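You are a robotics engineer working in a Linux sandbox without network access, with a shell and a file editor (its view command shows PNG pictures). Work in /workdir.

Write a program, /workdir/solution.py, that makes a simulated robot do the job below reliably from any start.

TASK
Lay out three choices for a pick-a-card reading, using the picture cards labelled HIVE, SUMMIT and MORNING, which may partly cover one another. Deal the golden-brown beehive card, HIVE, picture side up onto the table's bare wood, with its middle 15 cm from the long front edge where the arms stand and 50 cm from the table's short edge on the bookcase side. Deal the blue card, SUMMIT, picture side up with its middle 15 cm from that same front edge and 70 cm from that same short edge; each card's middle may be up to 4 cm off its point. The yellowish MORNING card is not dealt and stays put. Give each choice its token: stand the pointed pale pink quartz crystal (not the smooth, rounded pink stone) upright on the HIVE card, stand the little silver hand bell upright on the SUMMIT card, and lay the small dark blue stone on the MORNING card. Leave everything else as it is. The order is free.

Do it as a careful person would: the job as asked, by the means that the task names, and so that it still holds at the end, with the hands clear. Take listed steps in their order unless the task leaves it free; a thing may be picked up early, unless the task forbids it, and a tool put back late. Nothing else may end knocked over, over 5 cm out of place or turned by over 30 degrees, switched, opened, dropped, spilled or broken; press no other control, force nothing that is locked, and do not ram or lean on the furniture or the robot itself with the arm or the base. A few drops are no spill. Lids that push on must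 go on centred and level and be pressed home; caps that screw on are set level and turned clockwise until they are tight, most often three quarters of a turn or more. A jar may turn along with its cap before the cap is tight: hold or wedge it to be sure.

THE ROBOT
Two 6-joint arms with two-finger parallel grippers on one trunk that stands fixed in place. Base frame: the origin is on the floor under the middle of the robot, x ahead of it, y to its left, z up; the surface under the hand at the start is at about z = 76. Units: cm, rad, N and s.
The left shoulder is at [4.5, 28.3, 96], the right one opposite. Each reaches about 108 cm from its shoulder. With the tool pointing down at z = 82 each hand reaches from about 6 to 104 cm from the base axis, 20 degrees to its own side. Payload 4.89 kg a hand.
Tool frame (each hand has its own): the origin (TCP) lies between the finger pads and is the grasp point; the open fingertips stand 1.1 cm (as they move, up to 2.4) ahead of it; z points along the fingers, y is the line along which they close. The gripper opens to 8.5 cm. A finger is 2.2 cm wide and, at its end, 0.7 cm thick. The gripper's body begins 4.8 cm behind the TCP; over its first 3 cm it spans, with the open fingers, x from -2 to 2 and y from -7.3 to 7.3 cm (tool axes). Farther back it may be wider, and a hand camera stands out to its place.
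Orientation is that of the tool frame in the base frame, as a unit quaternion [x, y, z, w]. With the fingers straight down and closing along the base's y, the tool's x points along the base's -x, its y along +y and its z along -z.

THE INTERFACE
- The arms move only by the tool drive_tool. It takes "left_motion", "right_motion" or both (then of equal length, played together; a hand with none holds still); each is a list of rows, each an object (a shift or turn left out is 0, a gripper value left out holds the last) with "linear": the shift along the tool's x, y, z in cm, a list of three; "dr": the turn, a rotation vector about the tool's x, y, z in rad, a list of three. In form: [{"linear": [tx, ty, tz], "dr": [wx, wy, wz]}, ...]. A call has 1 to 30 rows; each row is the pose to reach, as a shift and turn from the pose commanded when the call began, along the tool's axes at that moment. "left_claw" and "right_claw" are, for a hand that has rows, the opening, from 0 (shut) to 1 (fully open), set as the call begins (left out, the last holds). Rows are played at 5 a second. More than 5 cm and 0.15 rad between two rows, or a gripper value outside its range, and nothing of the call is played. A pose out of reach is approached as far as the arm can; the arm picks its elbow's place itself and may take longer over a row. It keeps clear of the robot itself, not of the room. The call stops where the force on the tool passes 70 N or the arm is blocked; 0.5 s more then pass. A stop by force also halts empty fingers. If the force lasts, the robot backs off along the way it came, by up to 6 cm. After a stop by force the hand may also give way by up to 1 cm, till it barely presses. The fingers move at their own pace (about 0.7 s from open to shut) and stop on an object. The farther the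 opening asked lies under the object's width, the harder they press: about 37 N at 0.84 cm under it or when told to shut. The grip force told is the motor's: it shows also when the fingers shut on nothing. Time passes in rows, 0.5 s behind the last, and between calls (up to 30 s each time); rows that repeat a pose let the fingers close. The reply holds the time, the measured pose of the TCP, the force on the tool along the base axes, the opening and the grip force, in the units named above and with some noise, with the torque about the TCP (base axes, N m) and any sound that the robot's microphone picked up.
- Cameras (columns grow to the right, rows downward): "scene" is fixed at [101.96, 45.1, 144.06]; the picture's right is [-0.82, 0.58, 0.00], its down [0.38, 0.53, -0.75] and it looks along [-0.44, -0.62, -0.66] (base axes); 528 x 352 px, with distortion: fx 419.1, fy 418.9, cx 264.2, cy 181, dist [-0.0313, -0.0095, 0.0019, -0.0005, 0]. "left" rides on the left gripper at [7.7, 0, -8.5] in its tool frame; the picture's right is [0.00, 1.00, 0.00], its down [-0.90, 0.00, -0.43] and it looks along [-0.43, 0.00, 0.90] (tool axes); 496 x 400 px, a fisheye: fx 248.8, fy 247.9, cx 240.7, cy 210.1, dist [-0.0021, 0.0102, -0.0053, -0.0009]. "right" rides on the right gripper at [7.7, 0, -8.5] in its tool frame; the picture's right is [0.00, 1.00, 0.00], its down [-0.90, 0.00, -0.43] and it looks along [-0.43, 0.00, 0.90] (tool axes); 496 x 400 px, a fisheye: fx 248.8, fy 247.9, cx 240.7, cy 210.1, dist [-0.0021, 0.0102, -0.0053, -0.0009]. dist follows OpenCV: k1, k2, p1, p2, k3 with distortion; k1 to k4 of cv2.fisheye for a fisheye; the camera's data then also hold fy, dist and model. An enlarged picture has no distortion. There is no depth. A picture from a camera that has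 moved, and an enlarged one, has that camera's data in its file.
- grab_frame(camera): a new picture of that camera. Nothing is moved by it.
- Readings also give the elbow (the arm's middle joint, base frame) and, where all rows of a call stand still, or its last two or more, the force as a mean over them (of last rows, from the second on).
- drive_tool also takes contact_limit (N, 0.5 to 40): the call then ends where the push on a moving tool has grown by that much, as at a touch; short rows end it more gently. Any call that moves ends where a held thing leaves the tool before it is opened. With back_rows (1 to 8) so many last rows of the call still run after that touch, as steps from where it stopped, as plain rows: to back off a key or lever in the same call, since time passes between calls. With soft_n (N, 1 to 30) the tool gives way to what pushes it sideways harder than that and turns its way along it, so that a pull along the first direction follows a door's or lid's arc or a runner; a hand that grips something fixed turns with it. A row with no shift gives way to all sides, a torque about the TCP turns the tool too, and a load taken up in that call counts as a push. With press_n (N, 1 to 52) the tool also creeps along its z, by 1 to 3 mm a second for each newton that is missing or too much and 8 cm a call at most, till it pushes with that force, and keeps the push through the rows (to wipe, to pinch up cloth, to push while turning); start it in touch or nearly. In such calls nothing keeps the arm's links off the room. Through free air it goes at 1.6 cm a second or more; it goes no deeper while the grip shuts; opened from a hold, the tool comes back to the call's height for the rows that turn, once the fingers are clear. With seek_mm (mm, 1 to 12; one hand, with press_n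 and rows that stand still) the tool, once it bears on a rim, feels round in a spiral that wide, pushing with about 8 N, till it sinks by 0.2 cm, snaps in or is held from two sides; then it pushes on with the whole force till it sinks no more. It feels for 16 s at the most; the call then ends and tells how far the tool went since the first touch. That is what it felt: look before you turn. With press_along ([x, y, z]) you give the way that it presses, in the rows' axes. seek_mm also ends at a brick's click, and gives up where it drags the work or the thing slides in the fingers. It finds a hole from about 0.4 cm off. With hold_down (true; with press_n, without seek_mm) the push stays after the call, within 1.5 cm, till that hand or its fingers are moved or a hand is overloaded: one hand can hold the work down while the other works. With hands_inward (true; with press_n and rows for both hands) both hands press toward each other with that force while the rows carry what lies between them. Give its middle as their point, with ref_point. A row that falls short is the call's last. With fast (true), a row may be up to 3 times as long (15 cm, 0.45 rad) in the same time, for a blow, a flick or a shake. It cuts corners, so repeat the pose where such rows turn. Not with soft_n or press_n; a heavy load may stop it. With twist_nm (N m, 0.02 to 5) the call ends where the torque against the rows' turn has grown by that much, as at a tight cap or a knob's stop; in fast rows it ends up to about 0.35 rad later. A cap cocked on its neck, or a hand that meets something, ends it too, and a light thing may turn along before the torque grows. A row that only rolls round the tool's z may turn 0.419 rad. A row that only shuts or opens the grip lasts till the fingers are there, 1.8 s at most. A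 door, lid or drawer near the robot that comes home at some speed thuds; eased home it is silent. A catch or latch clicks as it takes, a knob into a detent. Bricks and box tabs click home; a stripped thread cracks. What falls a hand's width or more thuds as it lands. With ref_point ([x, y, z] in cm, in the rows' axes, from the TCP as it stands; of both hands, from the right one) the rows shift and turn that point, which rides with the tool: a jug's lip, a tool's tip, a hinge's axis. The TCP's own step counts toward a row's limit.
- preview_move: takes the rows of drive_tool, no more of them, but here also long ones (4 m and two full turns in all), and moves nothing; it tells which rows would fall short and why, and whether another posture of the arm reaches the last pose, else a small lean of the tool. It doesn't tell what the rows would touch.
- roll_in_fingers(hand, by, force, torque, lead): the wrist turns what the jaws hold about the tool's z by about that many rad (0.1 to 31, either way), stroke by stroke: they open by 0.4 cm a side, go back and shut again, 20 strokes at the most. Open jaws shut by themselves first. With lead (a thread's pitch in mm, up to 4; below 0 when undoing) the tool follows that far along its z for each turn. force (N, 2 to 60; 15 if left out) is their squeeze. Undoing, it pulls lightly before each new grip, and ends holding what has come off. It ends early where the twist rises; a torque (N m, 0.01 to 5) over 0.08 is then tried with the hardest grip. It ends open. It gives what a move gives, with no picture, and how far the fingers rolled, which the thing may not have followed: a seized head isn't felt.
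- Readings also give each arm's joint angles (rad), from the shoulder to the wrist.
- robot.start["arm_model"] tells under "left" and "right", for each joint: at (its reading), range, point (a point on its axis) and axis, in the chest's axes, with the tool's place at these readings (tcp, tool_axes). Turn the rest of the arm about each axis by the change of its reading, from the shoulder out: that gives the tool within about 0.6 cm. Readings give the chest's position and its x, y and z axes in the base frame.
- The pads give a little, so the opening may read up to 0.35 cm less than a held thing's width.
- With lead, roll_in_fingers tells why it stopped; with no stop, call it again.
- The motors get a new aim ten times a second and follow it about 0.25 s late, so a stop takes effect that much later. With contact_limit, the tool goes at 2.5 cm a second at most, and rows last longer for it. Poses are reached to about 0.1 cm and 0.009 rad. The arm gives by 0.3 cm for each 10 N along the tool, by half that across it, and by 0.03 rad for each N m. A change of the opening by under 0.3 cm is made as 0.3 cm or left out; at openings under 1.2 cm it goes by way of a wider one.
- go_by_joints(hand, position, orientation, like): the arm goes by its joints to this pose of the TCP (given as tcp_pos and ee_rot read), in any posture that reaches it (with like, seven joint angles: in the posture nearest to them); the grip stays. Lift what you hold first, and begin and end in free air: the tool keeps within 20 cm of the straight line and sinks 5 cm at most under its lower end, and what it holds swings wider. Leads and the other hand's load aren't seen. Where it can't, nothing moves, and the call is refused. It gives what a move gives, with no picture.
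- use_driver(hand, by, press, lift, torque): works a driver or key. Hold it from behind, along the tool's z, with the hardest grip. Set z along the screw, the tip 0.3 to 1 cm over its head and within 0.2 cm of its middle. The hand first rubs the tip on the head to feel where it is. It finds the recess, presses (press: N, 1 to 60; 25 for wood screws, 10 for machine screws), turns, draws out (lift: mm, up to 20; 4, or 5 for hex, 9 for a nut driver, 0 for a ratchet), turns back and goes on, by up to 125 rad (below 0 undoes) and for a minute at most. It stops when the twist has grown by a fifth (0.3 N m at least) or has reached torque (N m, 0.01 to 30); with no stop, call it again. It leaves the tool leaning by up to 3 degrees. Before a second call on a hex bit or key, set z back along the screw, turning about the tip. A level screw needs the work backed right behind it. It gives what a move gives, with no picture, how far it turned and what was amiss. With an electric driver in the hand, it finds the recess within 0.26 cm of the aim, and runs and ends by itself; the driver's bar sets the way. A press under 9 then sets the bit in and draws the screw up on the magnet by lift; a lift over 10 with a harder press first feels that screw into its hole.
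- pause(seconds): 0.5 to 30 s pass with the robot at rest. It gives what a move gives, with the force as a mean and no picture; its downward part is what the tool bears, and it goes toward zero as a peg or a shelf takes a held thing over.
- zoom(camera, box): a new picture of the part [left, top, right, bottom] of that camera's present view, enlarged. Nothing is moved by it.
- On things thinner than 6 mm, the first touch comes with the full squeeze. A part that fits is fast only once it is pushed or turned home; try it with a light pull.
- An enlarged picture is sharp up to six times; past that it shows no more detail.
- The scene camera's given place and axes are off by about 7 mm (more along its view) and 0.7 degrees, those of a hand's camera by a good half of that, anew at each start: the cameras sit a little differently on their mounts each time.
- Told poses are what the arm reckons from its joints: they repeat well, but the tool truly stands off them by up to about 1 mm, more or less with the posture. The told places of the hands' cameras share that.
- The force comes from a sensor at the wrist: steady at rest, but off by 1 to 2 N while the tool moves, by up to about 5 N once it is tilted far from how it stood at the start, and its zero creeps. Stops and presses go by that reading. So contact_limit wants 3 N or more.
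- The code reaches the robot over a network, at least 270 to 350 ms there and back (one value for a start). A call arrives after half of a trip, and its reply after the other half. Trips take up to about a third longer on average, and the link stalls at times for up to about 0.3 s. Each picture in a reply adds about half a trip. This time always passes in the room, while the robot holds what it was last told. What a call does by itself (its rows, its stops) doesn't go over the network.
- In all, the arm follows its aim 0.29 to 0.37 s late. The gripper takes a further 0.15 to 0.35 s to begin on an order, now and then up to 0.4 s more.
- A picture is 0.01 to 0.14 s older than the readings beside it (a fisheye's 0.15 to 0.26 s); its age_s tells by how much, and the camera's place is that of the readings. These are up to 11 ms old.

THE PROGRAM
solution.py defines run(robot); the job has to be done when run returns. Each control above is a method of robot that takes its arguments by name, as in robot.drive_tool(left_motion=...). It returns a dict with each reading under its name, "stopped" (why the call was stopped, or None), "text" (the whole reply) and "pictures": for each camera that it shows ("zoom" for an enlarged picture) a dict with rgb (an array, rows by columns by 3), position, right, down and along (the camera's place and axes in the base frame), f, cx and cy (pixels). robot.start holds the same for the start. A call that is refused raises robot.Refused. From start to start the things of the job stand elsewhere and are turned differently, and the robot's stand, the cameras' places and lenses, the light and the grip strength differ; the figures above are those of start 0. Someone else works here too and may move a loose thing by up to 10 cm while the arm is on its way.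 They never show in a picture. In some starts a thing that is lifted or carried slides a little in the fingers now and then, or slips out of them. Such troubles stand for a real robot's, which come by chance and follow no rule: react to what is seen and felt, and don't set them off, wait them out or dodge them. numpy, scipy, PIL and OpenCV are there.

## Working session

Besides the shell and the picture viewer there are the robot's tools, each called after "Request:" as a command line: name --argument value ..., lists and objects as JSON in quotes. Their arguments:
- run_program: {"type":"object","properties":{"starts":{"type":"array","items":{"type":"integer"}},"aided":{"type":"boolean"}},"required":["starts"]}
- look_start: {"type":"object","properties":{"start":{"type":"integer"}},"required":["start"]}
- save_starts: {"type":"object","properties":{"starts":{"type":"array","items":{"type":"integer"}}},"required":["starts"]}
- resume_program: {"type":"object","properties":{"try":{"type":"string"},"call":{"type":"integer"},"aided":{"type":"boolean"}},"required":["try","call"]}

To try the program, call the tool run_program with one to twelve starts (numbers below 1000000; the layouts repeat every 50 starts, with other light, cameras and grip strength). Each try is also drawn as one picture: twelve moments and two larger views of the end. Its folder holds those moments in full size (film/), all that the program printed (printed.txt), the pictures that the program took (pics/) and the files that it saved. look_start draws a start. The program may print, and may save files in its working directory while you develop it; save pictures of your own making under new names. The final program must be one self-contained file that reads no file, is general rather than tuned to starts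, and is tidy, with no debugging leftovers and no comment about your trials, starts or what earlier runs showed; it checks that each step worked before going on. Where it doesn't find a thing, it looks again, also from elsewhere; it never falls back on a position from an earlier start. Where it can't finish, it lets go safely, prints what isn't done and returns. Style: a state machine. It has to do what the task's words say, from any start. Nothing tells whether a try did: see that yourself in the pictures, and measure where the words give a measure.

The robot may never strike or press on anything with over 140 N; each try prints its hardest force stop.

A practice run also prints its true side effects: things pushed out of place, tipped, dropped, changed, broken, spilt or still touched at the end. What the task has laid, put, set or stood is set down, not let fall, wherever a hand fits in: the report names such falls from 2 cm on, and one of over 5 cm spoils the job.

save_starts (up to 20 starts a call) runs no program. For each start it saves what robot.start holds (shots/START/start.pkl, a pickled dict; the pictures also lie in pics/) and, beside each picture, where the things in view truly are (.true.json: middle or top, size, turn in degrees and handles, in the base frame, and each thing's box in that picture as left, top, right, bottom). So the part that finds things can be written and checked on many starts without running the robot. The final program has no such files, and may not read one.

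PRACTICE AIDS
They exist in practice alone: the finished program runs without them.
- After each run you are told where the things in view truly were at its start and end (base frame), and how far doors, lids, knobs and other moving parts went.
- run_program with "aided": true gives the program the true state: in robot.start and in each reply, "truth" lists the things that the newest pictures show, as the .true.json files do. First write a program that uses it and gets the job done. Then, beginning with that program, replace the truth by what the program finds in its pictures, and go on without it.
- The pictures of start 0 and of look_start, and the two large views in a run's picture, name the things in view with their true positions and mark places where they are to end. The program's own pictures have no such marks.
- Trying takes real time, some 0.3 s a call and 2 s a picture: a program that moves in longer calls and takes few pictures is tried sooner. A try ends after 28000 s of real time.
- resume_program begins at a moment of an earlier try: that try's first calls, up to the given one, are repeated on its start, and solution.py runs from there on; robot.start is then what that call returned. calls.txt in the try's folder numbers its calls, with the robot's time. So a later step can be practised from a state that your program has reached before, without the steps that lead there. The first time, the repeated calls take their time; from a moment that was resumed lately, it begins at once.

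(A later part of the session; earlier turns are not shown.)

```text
truly, at the start (base frame, cm): hive card middle [84.6, 8.1, 76.8], its own corners [[76.4, 10.7, 77.1], [79.2, 1.5, 76.3], [92.8, 5.5, 76.4], [90.0, 14.8, 77.1]], 100% lying open; bare table edge top [48.5, 0.0, 76.0], turned -90.0 degrees; summit card middle [85.9, 7.3, 76.6], its own corners [[79.9, 13.5, 77.2], [82.3, -0.5, 76.1], [91.9, 1.2, 76.1], [89.4, 15.1, 77.1]], 100% lying open; quartz crystal middle [96.8, -24.1, 77.5], turned 21.0 degrees; hand bell middle [82.2, -21.4, 78.8], turned 138.0 degrees; blue stone middle [52.1, 1.2, 76.8], turned -134.0 degrees; morning card middle [87.0, 5.1, 76.1], its own corners [[79.1, 8.6, 76.0], [80.9, -1.0, 76.1], [94.8, 1.6, 76.0], [93.1, 11.1, 76.0]], 100% lying open; purple stone middle [72.5, 41.0, 77.0], turned 145.0 degrees; rain card middle [71.5, 40.9, 76.1], its own corners [[64.1, 45.3, 76.1], [64.7, 35.6, 76.1], [78.9, 36.6, 76.1], [78.2, 46.3, 76.1]], 100% lying open; shelter card middle [71.4, 41.1, 76.2], its own corners [[64.0, 45.5, 76.1], [64.6, 35.8, 76.1], [78.8, 36.7, 76.1], [78.2, 46.4, 76.1]], 100% lying open; bottle cap middle [90.1, 21.4, 83.5], turned -70.0 degrees; jasper chip middle [86.7, 19.7, 76.3], turned -70.0 degrees; mint oil bottle middle [90.1, 21.4, 80.0], turned -70.0 degrees; bottle cap middle [92.2, 15.0, 83.5], turned -56.0 degrees; marbled begin card middle [71.4, -4.1, 76.1], its own corners [[65.5, 2.1, 76.0], [63.4, -7.4, 76.0], [77.3, -10.4, 76.0], [79.3, -0.9, 76.1]], 100% lying open; green stone middle [87.7, 14.6, 76.4], turned -52.0 degrees
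truly, at the end (base frame, cm): hive card middle [50.4, 19.7, 76.0], its own corners [[42.3, 22.6, 76.0], [44.7, 13.2, 76.0], [58.5, 16.9, 76.0], [56.0, 26.2, 76.0]], 100% lying open; bare table edge top [48.5, 0.0, 76.0], turned -90.0 degrees; summit card middle [50.4, -0.2, 76.0], its own corners [[43.9, 5.5, 76.0], [47.4, -8.3, 76.0], [56.8, -5.9, 76.0], [53.3, 7.9, 76.0]], 100% lying open; quartz crystal middle [50.1, 19.4, 77.6], turned 78.0 degrees; hand bell middle [50.2, -0.2, 78.8], turned 80.0 degrees; blue stone middle [86.7, 4.9, 76.9], turned -147.0 degrees; morning card middle [86.9, 5.0, 76.0], its own corners [[79.0, 8.5, 76.0], [80.8, -1.0, 76.1], [94.7, 1.6, 76.0], [93.0, 11.1, 76.0]], 100% lying open; marbled listen card middle [72.5, -56.5, 76.1], its own corners [[64.9, -52.4, 76.0], [65.9, -62.1, 76.0], [80.1, -60.6, 76.0], [79.0, -51.0, 76.0]], 100% lying open; renewal card middle [71.9, 54.9, 76.2], its own corners [[65.2, 60.3, 76.1], [64.5, 50.6, 76.1], [78.6, 49.5, 76.1], [79.4, 59.2, 76.1]], 100% lying open; bloom card middle [72.0, 54.9, 76.1], its own corners [[65.3, 60.3, 76.1], [64.5, 50.7, 76.1], [78.7, 49.5, 76.1], [79.5, 59.2, 76.1]], 100% lying open; pink stone middle [73.0, 54.9, 77.0], turned -74.0 degrees; thaw card middle [72.0, 54.9, 76.0], its own corners [[65.3, 60.4, 76.0], [64.5, 50.7, 76.0], [78.7, 49.5, 76.0], [79.5, 59.2, 76.0]], 100% lying open; trust card middle [72.0, -42.6, 76.9], its own corners [[64.8, -37.9, 76.8], [65.0, -47.6, 76.8], [79.2, -47.3, 76.9], [79.0, -37.6, 76.9]], 100% lying open; moss card middle [72.0, -42.5, 76.8], its own corners [[64.8, -37.8, 76.8], [65.0, -47.5, 76.8], [79.2, -47.2, 76.8], [79.0, -37.5, 76.8]], 100% lying open; frost card middle [72.0, -42.5, 76.3], its own corners [[64.8, -37.7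, 76.2], [65.0, -47.4, 76.2], [79.2, -47.2, 76.2], [79.0, -37.5, 76.2]], 100% lying open; shelter card middle [71.4, 41.1, 76.2], its own corners [[64.0, 45.5, 76.1], [64.6, 35.8, 76.1], [78.8, 36.7, 76.1], [78.2, 46.4, 76.1]], 100% lying open
truly, parts that move: lighter trigger slides from 0 (shut) to 9 (open) mm: -0 at the start, -0 to -0 on the way, -0 at the end; bell clapper turns from -28 (shut) to 28 (open) degrees: -5.2 at the start, -5.2 to -5.2 on the way, -5.2 at the end
CARRY_TOKEN: the hand bell slipped
CARRY_TOKEN: the hand bell slipped
The reading is laid out.

start 37: the program ran to its end; ended at 699 s after 252 calls; force stops 0; side effects: none; picture: runs/030_start37/film.png
truly, at the start (base frame, cm): hive card middle [79.6, 8.1, 76.8], its own corners [[71.4, 10.7, 77.1], [74.2, 1.5, 76.3], [87.8, 5.5, 76.4], [85.0, 14.8, 77.1]], 100% lying open; bare table edge top [43.5, 0.0, 76.0], turned -90.0 degrees; summit card middle [80.9, 7.3, 76.6], its own corners [[74.9, 13.5, 77.2], [77.3, -0.5, 76.1], [86.9, 1.2, 76.1], [84.4, 15.1, 77.1]], 100% lying open; quartz crystal middle [76.3, -14.2, 77.5], turned -123.0 degrees; hand bell middle [68.1, -16.0, 78.8], turned -131.0 degrees; blue stone middle [50.9, -8.1, 76.8], turned -11.0 degrees; morning card middle [82.0, 5.1, 76.1], its own corners [[74.1, 8.6, 76.0], [75.9, -1.0, 76.1], [89.8, 1.6, 76.0], [88.1, 11.1, 76.0]], 100% lying open; marbled begin card middle [66.4, -4.1, 76.1], its own corners [[60.5, 2.1, 76.0], [58.4, -7.4, 76.0], [72.3, -10.4, 76.0], [74.3, -0.9, 76.1]], 100% lying open; trust card middle [67.0, -42.6, 76.9], its own corners [[59.8, -37.9, 76.8], [60.0, -47.6, 76.8], [74.2, -47.3, 76.9], [74.0, -37.6, 76.9]], 100% lying open; moss card middle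 [67.0, -42.5, 76.8], its own corners [[59.8, -37.8, 76.8], [60.0, -47.5, 76.8], [74.2, -47.2, 76.8], [74.0, -37.5, 76.8]], 100% lying open; nest card middle [67.0, -42.5, 76.5], its own corners [[59.8, -37.8, 76.5], [60.0, -47.5, 76.5], [74.2, -47.2, 76.5], [74.0, -37.5, 76.5]], 100% lying open; ember card middle [66.9, -42.5, 76.5], its own corners [[59.7, -37.8, 76.4], [59.9, -47.4, 76.4], [74.1, -47.2, 76.5], [73.9, -37.5, 76.4]], 100% lying open; frost card middle [67.0, -42.5, 76.3], its own corners [[59.8, -37.7, 76.2], [60.0, -47.4, 76.2], [74.2, -47.2, 76.2], [74.0, -37.5, 76.2]], 100% lying open; marbled breathe card middle [69.4, -2.7, 76.0], its own corners [[61.7, 1.1, 76.0], [63.1, -8.5, 76.0], [77.1, -6.5, 76.0], [75.7, 3.1, 76.0]], 100% lying open; bottle cap middle [85.1, 21.4, 83.5], turned -70.0 degrees; purple stone middle [67.5, 41.0, 77.0], turned 145.0 degrees
truly, at the end (base frame, cm): hive card middle [45.4, 19.8, 76.0], its own corners [[37.2, 22.2, 76.0], [40.2, 13.0, 76.0], [53.7, 17.4, 76.0], [50.6, 26.6, 76.0]], 100% lying open; bare table edge top [43.5, 0.0, 76.0], turned -90.0 degrees; summit card middle [45.4, -0.2, 76.0], its own corners [[39.1, 5.6, 76.0], [42.2, -8.2, 76.0], [51.6, -6.1, 76.0], [48.5, 7.8, 76.0]], 100% lying open; quartz crystal middle [45.5, 20.0, 77.6], turned -137.0 degrees; hand bell middle [45.4, 0.0, 78.8], turned -126.0 degrees; blue stone middle [81.9, 5.1, 76.9], turned 19.0 degrees; morning card middle [81.8, 5.4, 76.0], its own corners [[74.0, 9.0, 76.0], [75.7, -0.6, 76.1], [89.6, 1.9, 76.0], [87.9, 11.5, 76.0]], 100% lying open; pink stone middle [68.0, 54.9, 77.0], turned -74.0 degrees; renewal card middle [66.9, 54.9, 76.2], its own corners [[60.2, 60.3, 76.1], [59.5, 50.6, 76.1], [73.6, 49.5,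 76.1], [74.4, 59.2, 76.1]], 100% lying open; bloom card middle [67.0, 54.9, 76.1], its own corners [[60.3, 60.3, 76.1], [59.5, 50.7, 76.1], [73.7, 49.5, 76.1], [74.5, 59.2, 76.1]], 100% lying open; thaw card middle [67.0, 54.9, 76.0], its own corners [[60.3, 60.4, 76.0], [59.5, 50.7, 76.0], [73.7, 49.5, 76.0], [74.5, 59.2, 76.0]], 100% lying open; marbled listen card middle [67.5, -56.5, 76.1], its own corners [[59.9, -52.4, 76.0], [60.9, -62.1, 76.0], [75.1, -60.6, 76.0], [74.0, -50.9, 76.0]], 100% lying open; trust card middle [67.0, -42.6, 76.9], its own corners [[59.8, -37.9, 76.8], [60.0, -47.6, 76.8], [74.2, -47.3, 76.9], [74.0, -37.6, 76.9]], 100% lying open; moss card middle [67.0, -42.5, 76.8], its own corners [[59.8, -37.8, 76.8], [60.0, -47.5, 76.8], [74.2, -47.2, 76.8], [74.0, -37.5, 76.8]], 100% lying open; nest card middle [67.0, -42.5, 76.5], its own corners [[59.8, -37.8, 76.5], [60.0, -47.5, 76.5], [74.2, -47.2, 76.5], [74.0, -37.5, 76.5]], 100% lying open; ember card middle [66.9, -42.5, 76.5], its own corners [[59.7, -37.8, 76.4], [59.9, -47.4, 76.4], [74.1, -47.2, 76.5], [73.9, -37.5, 76.4]], 100% lying open
truly, parts that move: lighter trigger slides from 0 (shut) to 9 (open) mm: -0 at the start, -0 to -0 on the way, -0 at the end
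The reading is laid out.

start 38: the program ran to its end; ended at 772 s after 277 calls; force stops 0; side effects: none; picture: runs/030_start38/film.png
truly, at the start (base frame, cm): hive card middle [79.6, 3.1, 76.8], its own corners [[71.4, 5.7, 77.1], [74.2, -3.5, 76.3], [87.8, 0.5, 76.4], [85.0, 9.8, 77.1]], 100% lying open; bare table edge top [43.5, -5.0, 76.0], turned -90.0 degrees; summit card middle [80.9, 2.3, 76.6], its own corners [[74.9, 8.5, 77.2], [77.3, -5.5, 76.1], [86.9, -3.8, 76.1], [84.4, 10.1, 77.1]], 100% lying open; quartz crystal middle [68.0, -26.4, 77.5], turned 97.0 degrees; hand bell middle [72.0, -26.6, 78.8], turned 117.0 degrees; blue stone middle [47.9, -35.4, 76.8], turned -71.0 degrees; morning card middle [82.0, 0.1, 76.1], its own corners [[74.1, 3.6, 76.0], [75.9, -6.0, 76.1], [89.8, -3.4, 76.0], [88.1, 6.1, 76.0]], 100% lying open; trust card middle [67.0, -47.6, 76.9], its own corners [[59.8, -42.9, 76.8], [60.0, -52.6, 76.8], [74.2, -52.3, 76.9], [74.0, -42.6, 76.9]], 100% lying open; moss card middle [67.0, -47.5, 76.8], its own corners [[59.8, -42.8, 76.8], [60.0, -52.5, 76.8], [74.2, -52.2, 76.8], [74.0, -42.5, 76.8]], 100% lying open; nest card middle [67.0, -47.5, 76.5], its own corners [[59.8, -42.8, 76.5], [60.0, -52.5, 76.5], [74.2, -52.2, 76.5], [74.0, -42.5, 76.5]], 100% lying open; ember card middle [66.9, -47.5, 76.5], its own corners [[59.7, -42.8, 76.4], [59.9, -52.4, 76.4], [74.1, -52.2, 76.5], [73.9, -42.5, 76.4]], 100% lying open; frost card middle [67.0, -47.5, 76.3], its own corners [[59.8, -42.7, 76.2], [60.0, -52.4, 76.2], [74.2, -52.2, 76.2], [74.0, -42.5, 76.2]], 100% lying open; lighter trigger middle [80.4, -43.5, 76.9], slid to -0.0 (shut 0.0, open 0.9); candle lighter middle [80.6, -46.3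, 76.9], turned -90.0 degrees; purple stone middle [67.5, 36.0, 77.0], turned 145.0 degrees; rain card middle [66.5, 35.9, 76.1], its own corners [[59.1, 40.3, 76.1], [59.7, 30.6, 76.1], [73.9, 31.6, 76.1], [73.2, 41.3, 76.1]], 100% lying open
truly, at the end (base frame, cm): hive card middle [45.4, 14.9, 76.0], its own corners [[37.7, 18.8, 76.0], [39.0, 9.2, 76.0], [53.0, 11.0, 76.0], [51.8, 20.6, 76.0]], 100% lying open; bare table edge top [43.5, -5.0, 76.0], turned -90.0 degrees; summit card middle [45.3, -5.0, 76.0], its own corners [[38.2, -0.2, 76.0], [43.4, -13.4, 76.0], [52.5, -9.8, 76.0], [47.2, 3.4, 76.0]], 100% lying open; quartz crystal middle [45.2, 14.9, 77.6], turned 71.0 degrees; hand bell middle [45.2, -4.9, 78.8], turned 156.0 degrees; blue stone middle [82.0, 0.1, 76.9], turned -127.0 degrees; morning card middle [82.0, 0.0, 76.0], its own corners [[74.2, 3.5, 76.0], [75.9, -6.1, 76.1], [89.9, -3.5, 76.0], [88.1, 6.1, 76.0]], 100% lying open; marbled listen card middle [67.5, -61.5, 76.1], its own corners [[59.9, -57.4, 76.0], [60.9, -67.1, 76.0], [75.1, -65.6, 76.0], [74.0, -55.9, 76.0]], 100% lying open; trust card middle [67.0, -47.6, 76.9], its own corners [[59.8, -42.9, 76.8], [60.0, -52.6, 76.8], [74.2, -52.3, 76.9], [74.0, -42.6, 76.9]], 100% lying open; moss card middle [67.0, -47.5, 76.8], its own corners [[59.8, -42.8, 76.8], [60.0, -52.5, 76.8], [74.2, -52.2, 76.8], [74.0, -42.5, 76.8]], 100% lying open; pink stone middle [68.0, 49.9, 77.0], turned -74.0 degrees; renewal card middle [66.9, 49.9, 76.2], its own corners [[60.2, 55.3, 76.1], [59.5, 45.6, 76.1], [73.6, 44.5, 76.1], [74.4, 54.2, 76.1]], 100% lying open; nest card middle [67.0, -47.5, 76.5], its own corners [[59.8, -42.8, 76.5], [60.0, -52.5, 76.5], [74.2, -52.2, 76.5], [74.0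, -42.5, 76.5]], 100% lying open; bloom card middle [67.0, 49.9, 76.1], its own corners [[60.3, 55.3, 76.1], [59.5, 45.7, 76.1], [73.7, 44.5, 76.1], [74.5, 54.2, 76.1]], 100% lying open; frost card middle [67.0, -47.5, 76.3], its own corners [[59.8, -42.7, 76.2], [60.0, -52.4, 76.2], [74.2, -52.2, 76.2], [74.0, -42.5, 76.2]], 100% lying open; purple stone middle [67.5, 36.0, 77.0], turned 145.0 degrees
truly, parts that move: lighter trigger slides from 0 (shut) to 9 (open) mm: -0 at the start, -0 to -0 on the way, -0 at the end
CARRY_TOKEN: the quartz crystal slipped
CARRY_TOKEN: the quartz crystal slipped
The reading is laid out.

start 39: the program ran to its end; ended at 715 s after 257 calls; force stops 0; side effects: none; picture: runs/030_start39/film.png
truly, at the start (base frame, cm): hive card middle [84.6, 8.1, 76.8], its own corners [[76.4, 10.7, 77.1], [79.2, 1.5, 76.3], [92.8, 5.5, 76.4], [90.0, 14.8, 77.1]], 100% lying open; bare table edge top [48.5, 0.0, 76.0], turned -90.0 degrees; summit card middle [85.9, 7.3, 76.6], its own corners [[79.9, 13.5, 77.2], [82.3, -0.5, 76.1], [91.9, 1.2, 76.1], [89.4, 15.1, 77.1]], 100% lying open; quartz crystal middle [92.1, -21.7, 77.5], turned 71.0 degrees; hand bell middle [76.2, -21.2, 78.8], turned 19.0 degrees; blue stone middle [41.0, -34.3, 76.8], turned -32.0 degrees; morning card middle [87.0, 5.1, 76.1], its own corners [[79.1, 8.6, 76.0], [80.9, -1.0, 76.1], [94.8, 1.6, 76.0], [93.1, 11.1, 76.0]], 100% lying open; marbled begin card middle [71.4, -4.1, 76.1], its own corners [[65.5, 2.1, 76.0], [63.4, -7.4, 76.0], [77.3, -10.4, 76.0], [79.3, -0.9, 76.1]], 100% lying open; trust card middle [72.0, -42.6, 76.9], its own corners [[64.8, -37.9, 76.8], [65.0, -47.6, 76.8], [79.2, -47.3, 76.9], [79.0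, -37.6, 76.9]], 100% lying open; moss card middle [72.0, -42.5, 76.8], its own corners [[64.8, -37.8, 76.8], [65.0, -47.5, 76.8], [79.2, -47.2, 76.8], [79.0, -37.5, 76.8]], 100% lying open; tide card middle [72.0, -42.5, 76.6], its own corners [[64.8, -37.8, 76.6], [65.0, -47.5, 76.6], [79.2, -47.2, 76.6], [79.0, -37.5, 76.6]], 100% lying open; ember card middle [71.9, -42.5, 76.5], its own corners [[64.7, -37.8, 76.4], [64.9, -47.5, 76.4], [79.1, -47.2, 76.5], [78.9, -37.5, 76.4]], 100% lying open; harvest card middle [72.0, -42.5, 76.1], its own corners [[64.8, -37.8, 76.1], [65.0, -47.5, 76.1], [79.2, -47.2, 76.1], [79.0, -37.5, 76.1]], 100% lying open; patience card middle [72.0, -42.5, 76.0], its own corners [[64.9, -37.7, 76.0], [65.0, -47.4, 76.0], [79.2, -47.4, 76.0], [79.1, -37.7, 76.0]], 100% lying open; marbled breathe card middle [74.4, -2.7, 76.0], its own corners [[66.7, 1.1, 76.0], [68.1, -8.5, 76.0], [82.1, -6.5, 76.0], [80.7, 3.1, 76.0]], 100% lying open; purple stone middle [72.5, 41.0, 77.0], turned 145.0 degrees
truly, at the end (base frame, cm): hive card middle [50.7, 19.5, 76.0], its own corners [[43.8, 24.6, 76.0], [43.4, 14.9, 76.0], [57.6, 14.3, 76.0], [58.0, 24.0, 76.0]], 100% lying open; bare table edge top [48.5, 0.0, 76.0], turned -90.0 degrees; summit card middle [50.4, -0.3, 76.0], its own corners [[44.0, 5.4, 76.0], [47.5, -8.3, 76.0], [56.9, -6.0, 76.0], [53.4, 7.8, 76.0]], 100% lying open; quartz crystal middle [50.5, 19.8, 77.6], turned -152.0 degrees; hand bell middle [50.3, -0.2, 78.8], turned 45.0 degrees; blue stone middle [86.9, 5.2, 76.9], turned 20.0 degrees; morning card middle [87.0, 5.1, 76.0], its own corners [[79.1, 8.6, 76.0], [80.9, -0.9, 76.1], [94.8, 1.7, 76.0], [93.1, 11.2, 76.0]], 100% lying open; renewal card middle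 [71.9, 54.9, 76.2], its own corners [[65.2, 60.3, 76.1], [64.5, 50.6, 76.1], [78.6, 49.5, 76.1], [79.4, 59.2, 76.1]], 100% lying open; bloom card middle [72.0, 54.9, 76.1], its own corners [[65.3, 60.3, 76.1], [64.5, 50.7, 76.1], [78.7, 49.5, 76.1], [79.5, 59.2, 76.1]], 100% lying open; thaw card middle [72.0, 54.9, 76.0], its own corners [[65.3, 60.4, 76.0], [64.5, 50.7, 76.0], [78.7, 49.5, 76.0], [79.5, 59.2, 76.0]], 100% lying open; pink stone middle [73.0, 54.9, 77.0], turned -74.0 degrees; marbled listen card middle [72.5, -56.5, 76.1], its own corners [[64.9, -52.4, 76.0], [65.9, -62.1, 76.0], [80.1, -60.6, 76.0], [79.0, -51.0, 76.0]], 100% lying open; trust card middle [72.0, -42.6, 76.9], its own corners [[64.8, -37.9, 76.8], [65.0, -47.6, 76.8], [79.2, -47.3, 76.9], [79.0, -37.6, 76.9]], 100% lying open; moss card middle [72.0, -42.5, 76.8], its own corners [[64.8, -37.8, 76.8], [65.0, -47.5, 76.8], [79.2, -47.2, 76.8], [79.0, -37.5, 76.8]], 100% lying open; frost card middle [72.0, -42.5, 76.3], its own corners [[64.8, -37.7, 76.2], [65.0, -47.4, 76.2], [79.2, -47.2, 76.2], [79.0, -37.5, 76.2]], 100% lying open; shelter card middle [71.4, 41.1, 76.2], its own corners [[64.0, 45.5, 76.1], [64.6, 35.8, 76.1], [78.8, 36.7, 76.1], [78.2, 46.4, 76.1]], 100% lying open
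truly, parts that move: lighter trigger slides from 0 (shut) to 9 (open) mm: -0 at the start, -0 to -0 on the way, -0 at the end
CARRY_TOKEN: the quartz crystal slipped
The reading is laid out.

start 40: the program ran to its end; ended at 1001 s after 341 calls; force stops 0; side effects: none; picture: runs/030_start40/film.png
truly, at the start (base frame, cm): hive card middle [84.6, 3.1, 76.8], its own corners [[76.4, 5.7, 77.1], [79.2, -3.5, 76.3], [92.8, 0.5, 76.4], [90.0, 9.8, 77.1]], 100% lying open; bare table edge top [48.5, -5.0, 76.0], turned -90.0 degrees; summit card middle [85.9, 2.3, 76.6], its own corners [[79.9, 8.5, 77.2], [82.3, -5.5, 76.1], [91.9, -3.8, 76.1], [89.4, 10.1, 77.1]], 100% lying open; quartz crystal middle [92.3, -28.2, 77.5], turned -27.0 degrees; hand bell middle [74.2, -19.8, 78.8], turned -164.0 degrees; blue stone middle [52.2, -29.3, 76.8], turned 146.0 degrees; morning card middle [87.0, 0.1, 76.1], its own corners [[79.1, 3.6, 76.0], [80.9, -6.0, 76.1], [94.8, -3.4, 76.0], [93.1, 6.1, 76.0]], 100% lying open; trust card middle [72.0, -47.6, 76.9], its own corners [[64.8, -42.9, 76.8], [65.0, -52.6, 76.8], [79.2, -52.3, 76.9], [79.0, -42.6, 76.9]], 100% lying open; moss card middle [72.0, -47.5, 76.8], its own corners [[64.8, -42.8, 76.8], [65.0, -52.5, 76.8], [79.2, -52.2, 76.8], [79.0, -42.5, 76.8]], 100% lying open; gate card middle [72.0, -47.5, 76.7], its own corners [[64.9, -42.8, 76.6], [65.0, -52.5, 76.6], [79.2, -52.3, 76.6], [79.1, -42.6, 76.6]], 100% lying open; nest card middle [72.0, -47.5, 76.5], its own corners [[64.8, -42.8, 76.5], [65.0, -52.5, 76.5], [79.2, -52.2, 76.5], [79.0, -42.5, 76.5]], 100% lying open; ember card middle [71.9, -47.5, 76.5], its own corners [[64.7, -42.8, 76.4], [64.9, -52.5, 76.4],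 [79.1, -52.2, 76.5], [78.9, -42.5, 76.4]], 100% lying open; well card middle [72.0, -47.5, 76.4], its own corners [[64.9, -42.8, 76.3], [65.0, -52.5, 76.3], [79.2, -52.3, 76.3], [79.1, -42.6, 76.3]], 100% lying open; frost card middle [72.0, -47.5, 76.3], its own corners [[64.8, -42.7, 76.2], [65.0, -52.4, 76.2], [79.2, -52.2, 76.2], [79.0, -42.5, 76.2]], 100% lying open; harvest card middle [72.0, -47.5, 76.1], its own corners [[64.8, -42.8, 76.1], [65.0, -52.5, 76.1], [79.2, -52.2, 76.1], [79.0, -42.5, 76.1]], 100% lying open; patience card middle [72.0, -47.5, 76.0], its own corners [[64.9, -42.7, 76.0], [65.0, -52.4, 76.0], [79.2, -52.4, 76.0], [79.1, -42.7, 76.0]], 100% lying open
truly, at the end (base frame, cm): hive card middle [50.2, 14.8, 76.0], its own corners [[42.2, 18.0, 76.0], [44.4, 8.5, 76.0], [58.2, 11.7, 76.0], [56.0, 21.2, 76.0]], 100% lying open; bare table edge top [48.5, -5.0, 76.0], turned -90.0 degrees; summit card middle [50.2, -5.1, 76.0], its own corners [[41.9, -2.8, 76.0], [51.0, -13.7, 76.0], [58.5, -7.5, 76.0], [49.4, 3.4, 76.0]], 100% lying open; quartz crystal middle [50.2, 14.9, 77.6], turned -113.0 degrees; hand bell middle [50.2, -5.2, 78.8], turned -177.0 degrees; blue stone middle [86.7, 0.1, 76.9], turned -172.0 degrees; morning card middle [87.3, -1.0, 76.0], its own corners [[79.5, 2.6, 76.0], [81.1, -6.9, 76.1], [95.1, -4.6, 76.0], [93.5, 4.9, 76.0]], 100% lying open; marbled listen card middle [72.5, -61.5, 76.1], its own corners [[64.9, -57.4, 76.0], [65.9, -67.1, 76.0], [80.1, -65.6, 76.0], [79.0, -56.0, 76.0]], 100% lying open; trust card middle [72.0, -47.6, 76.9], its own corners [[64.8, -42.9, 76.8], [65.0, -52.6, 76.8], [79.2, -52.3, 76.9], [79.0, -42.6, 76.9]], 100% lying open; moss card middle [72.0, -47.5, 76.8], its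 own corners [[64.8, -42.8, 76.8], [65.0, -52.5, 76.8], [79.2, -52.2, 76.8], [79.0, -42.5, 76.8]], 100% lying open; renewal card middle [71.9, 49.9, 76.2], its own corners [[65.2, 55.3, 76.1], [64.5, 45.6, 76.1], [78.6, 44.5, 76.1], [79.4, 54.2, 76.1]], 100% lying open; gate card middle [72.0, -47.5, 76.7], its own corners [[64.9, -42.8, 76.6], [65.0, -52.5, 76.6], [79.2, -52.3, 76.6], [79.1, -42.6, 76.6]], 100% lying open; bloom card middle [72.0, 49.9, 76.1], its own corners [[65.3, 55.3, 76.1], [64.5, 45.7, 76.1], [78.7, 44.5, 76.1], [79.5, 54.2, 76.1]], 100% lying open; pink stone middle [73.0, 49.9, 77.0], turned -74.0 degrees; thaw card middle [72.0, 49.9, 76.0], its own corners [[65.3, 55.4, 76.0], [64.5, 45.7, 76.0], [78.7, 44.5, 76.0], [79.5, 54.2, 76.0]], 100% lying open; ember card middle [71.9, -47.5, 76.5], its own corners [[64.7, -42.8, 76.4], [64.9, -52.5, 76.4], [79.1, -52.2, 76.5], [78.9, -42.5, 76.4]], 100% lying open
truly, parts that move: lighter trigger slides from 0 (shut) to 9 (open) mm: -0 at the start, -0 to -0 on the way, -0 at the end
PICK_TOKEN: the quartz crystal is not where it was
CARRY_TOKEN: the quartz crystal slipped
The reading is laid out.

start 41: the program ran to its end; ended at 690 s after 247 calls; force stops 0; side effects: none; picture: runs/030_start41/film.png
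truly, at the start (base frame, cm): hive card middle [84.6, 3.1, 76.8], its own corners [[76.4, 5.7, 77.1], [79.2, -3.5, 76.3], [92.8, 0.6, 76.4], [90.0, 9.8, 77.1]], 100% lying open; bare table edge top [48.5, -5.0, 76.0], turned -90.0 degrees; summit card middle [85.9, 2.3, 76.6], its own corners [[79.9, 8.5, 77.2], [82.3, -5.5, 76.1], [91.9, -3.8, 76.1], [89.4, 10.2, 77.1]], 100% lying open; quartz crystal middle [75.6, -28.1, 77.5], turned -133.0 degrees; hand bell middle [94.7, -40.3, 78.8], turned -88.0 degrees; blue stone middle [38.7, -38.0, 76.8], turned -160.0 degrees; morning card middle [87.0, 0.1, 76.1], its own corners [[79.1, 3.6, 76.0], [80.9, -6.0, 76.1], [94.8, -3.4, 76.0], [93.1, 6.1, 76.0]], 100% lying open; trust card middle [72.0, -47.6, 76.9], its own corners [[64.8, -42.9, 76.8], [65.0, -52.5, 76.8], [79.2, -52.3, 76.9], [79.0, -42.6, 76.9]], 100% lying open; moss card middle [72.0, -47.5, 76.8], its own corners [[64.8, -42.8, 76.8], [65.0, -52.5, 76.8], [79.2, -52.2, 76.8], [79.0, -42.5, 76.8]], 100% lying open; ember card middle [71.9, -47.5, 76.5], its own corners [[64.8, -42.7, 76.4], [64.9, -52.4, 76.4], [79.1, -52.2, 76.5], [79.0, -42.5, 76.4]], 100% lying open; marbled listen card middle [72.5, -61.5, 76.1], its own corners [[64.9, -57.4, 76.0], [65.9, -67.1, 76.0], [80.1, -65.6, 76.0], [79.1, -55.9, 76.0]], 100% lying open; lighter trigger middle [85.4, -43.4, 76.9], slid to -0.0 (shut 0.0, open 0.9); candle lighter middle [85.7, -46.2, 76.9], turned -90.0 degrees; marbled begin card middle [71.4, -9.1, 76.1], its own corners [[65.5, -2.9, 76.0], [63.4, -12.4, 76.0], [77.3, -15.4, 76.0], [79.3, -5.9, 76.1]], 100% lying open; marbled breathe card middle [74.4, -7.7, 76.0], its own corners [[66.7, -3.9, 76.0], [68.1, -13.5, 76.0], [82.1, -11.5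, 76.0], [80.7, -1.9, 76.0]], 100% lying open; bottle cap middle [90.0, 16.4, 83.5], turned -70.0 degrees
truly, at the end (base frame, cm): hive card middle [50.2, 15.2, 76.0], its own corners [[42.1, 18.1, 76.0], [44.5, 8.7, 76.0], [58.3, 12.3, 76.0], [55.8, 21.7, 76.0]], 100% lying open; bare table edge top [48.5, -5.0, 76.0], turned -90.0 degrees; summit card middle [50.3, -4.9, 76.0], its own corners [[44.0, 1.1, 76.0], [47.0, -12.8, 76.0], [56.5, -10.8, 76.0], [53.5, 3.1, 76.0]], 100% lying open; quartz crystal middle [50.3, 15.3, 77.6], turned -111.0 degrees; hand bell middle [50.5, -4.6, 78.8], turned -50.0 degrees; blue stone middle [87.0, 0.3, 76.9], turned 153.0 degrees; morning card middle [87.0, 0.1, 76.0], its own corners [[79.1, 3.6, 76.0], [80.9, -5.9, 76.1], [94.8, -3.4, 76.0], [93.1, 6.1, 76.0]], 100% lying open; marbled listen card middle [72.5, -61.5, 76.1], its own corners [[64.9, -57.4, 76.0], [65.9, -67.1, 76.0], [80.1, -65.6, 76.0], [79.1, -55.9, 76.0]], 100% lying open; trust card middle [72.0, -47.6, 76.9], its own corners [[64.8, -42.9, 76.8], [65.0, -52.5, 76.8], [79.2, -52.3, 76.9], [79.0, -42.6, 76.9]], 100% lying open; renewal card middle [71.9, 49.9, 76.2], its own corners [[65.2, 55.3, 76.1], [64.5, 45.6, 76.1], [78.6, 44.5, 76.1], [79.4, 54.2, 76.1]], 100% lying open; moss card middle [72.0, -47.5, 76.8], its own corners [[64.8, -42.8, 76.8], [65.0, -52.5, 76.8], [79.2, -52.2, 76.8], [79.0, -42.5, 76.8]], 100% lying open; bloom card middle [72.0, 49.9, 76.1], its own corners [[65.3, 55.3, 76.1], [64.5, 45.7, 76.1], [78.7, 44.5, 76.1], [79.5, 54.2, 76.1]], 100% lying open; pink stone middle [73.0, 50.0, 77.0], turned -74.0 degrees; thaw card middle [72.0, 50.0, 76.0], its own corners [[65.3, 55.4, 76.0], [64.5, 45.7, 76.0], [78.6, 44.5,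 76.0], [79.5, 54.2, 76.0]], 100% lying open
truly, parts that move: lighter trigger slides from 0 (shut) to 9 (open) mm: -0 at the start, -0 to -0 on the way, -0 at the end
The reading is laid out.
```

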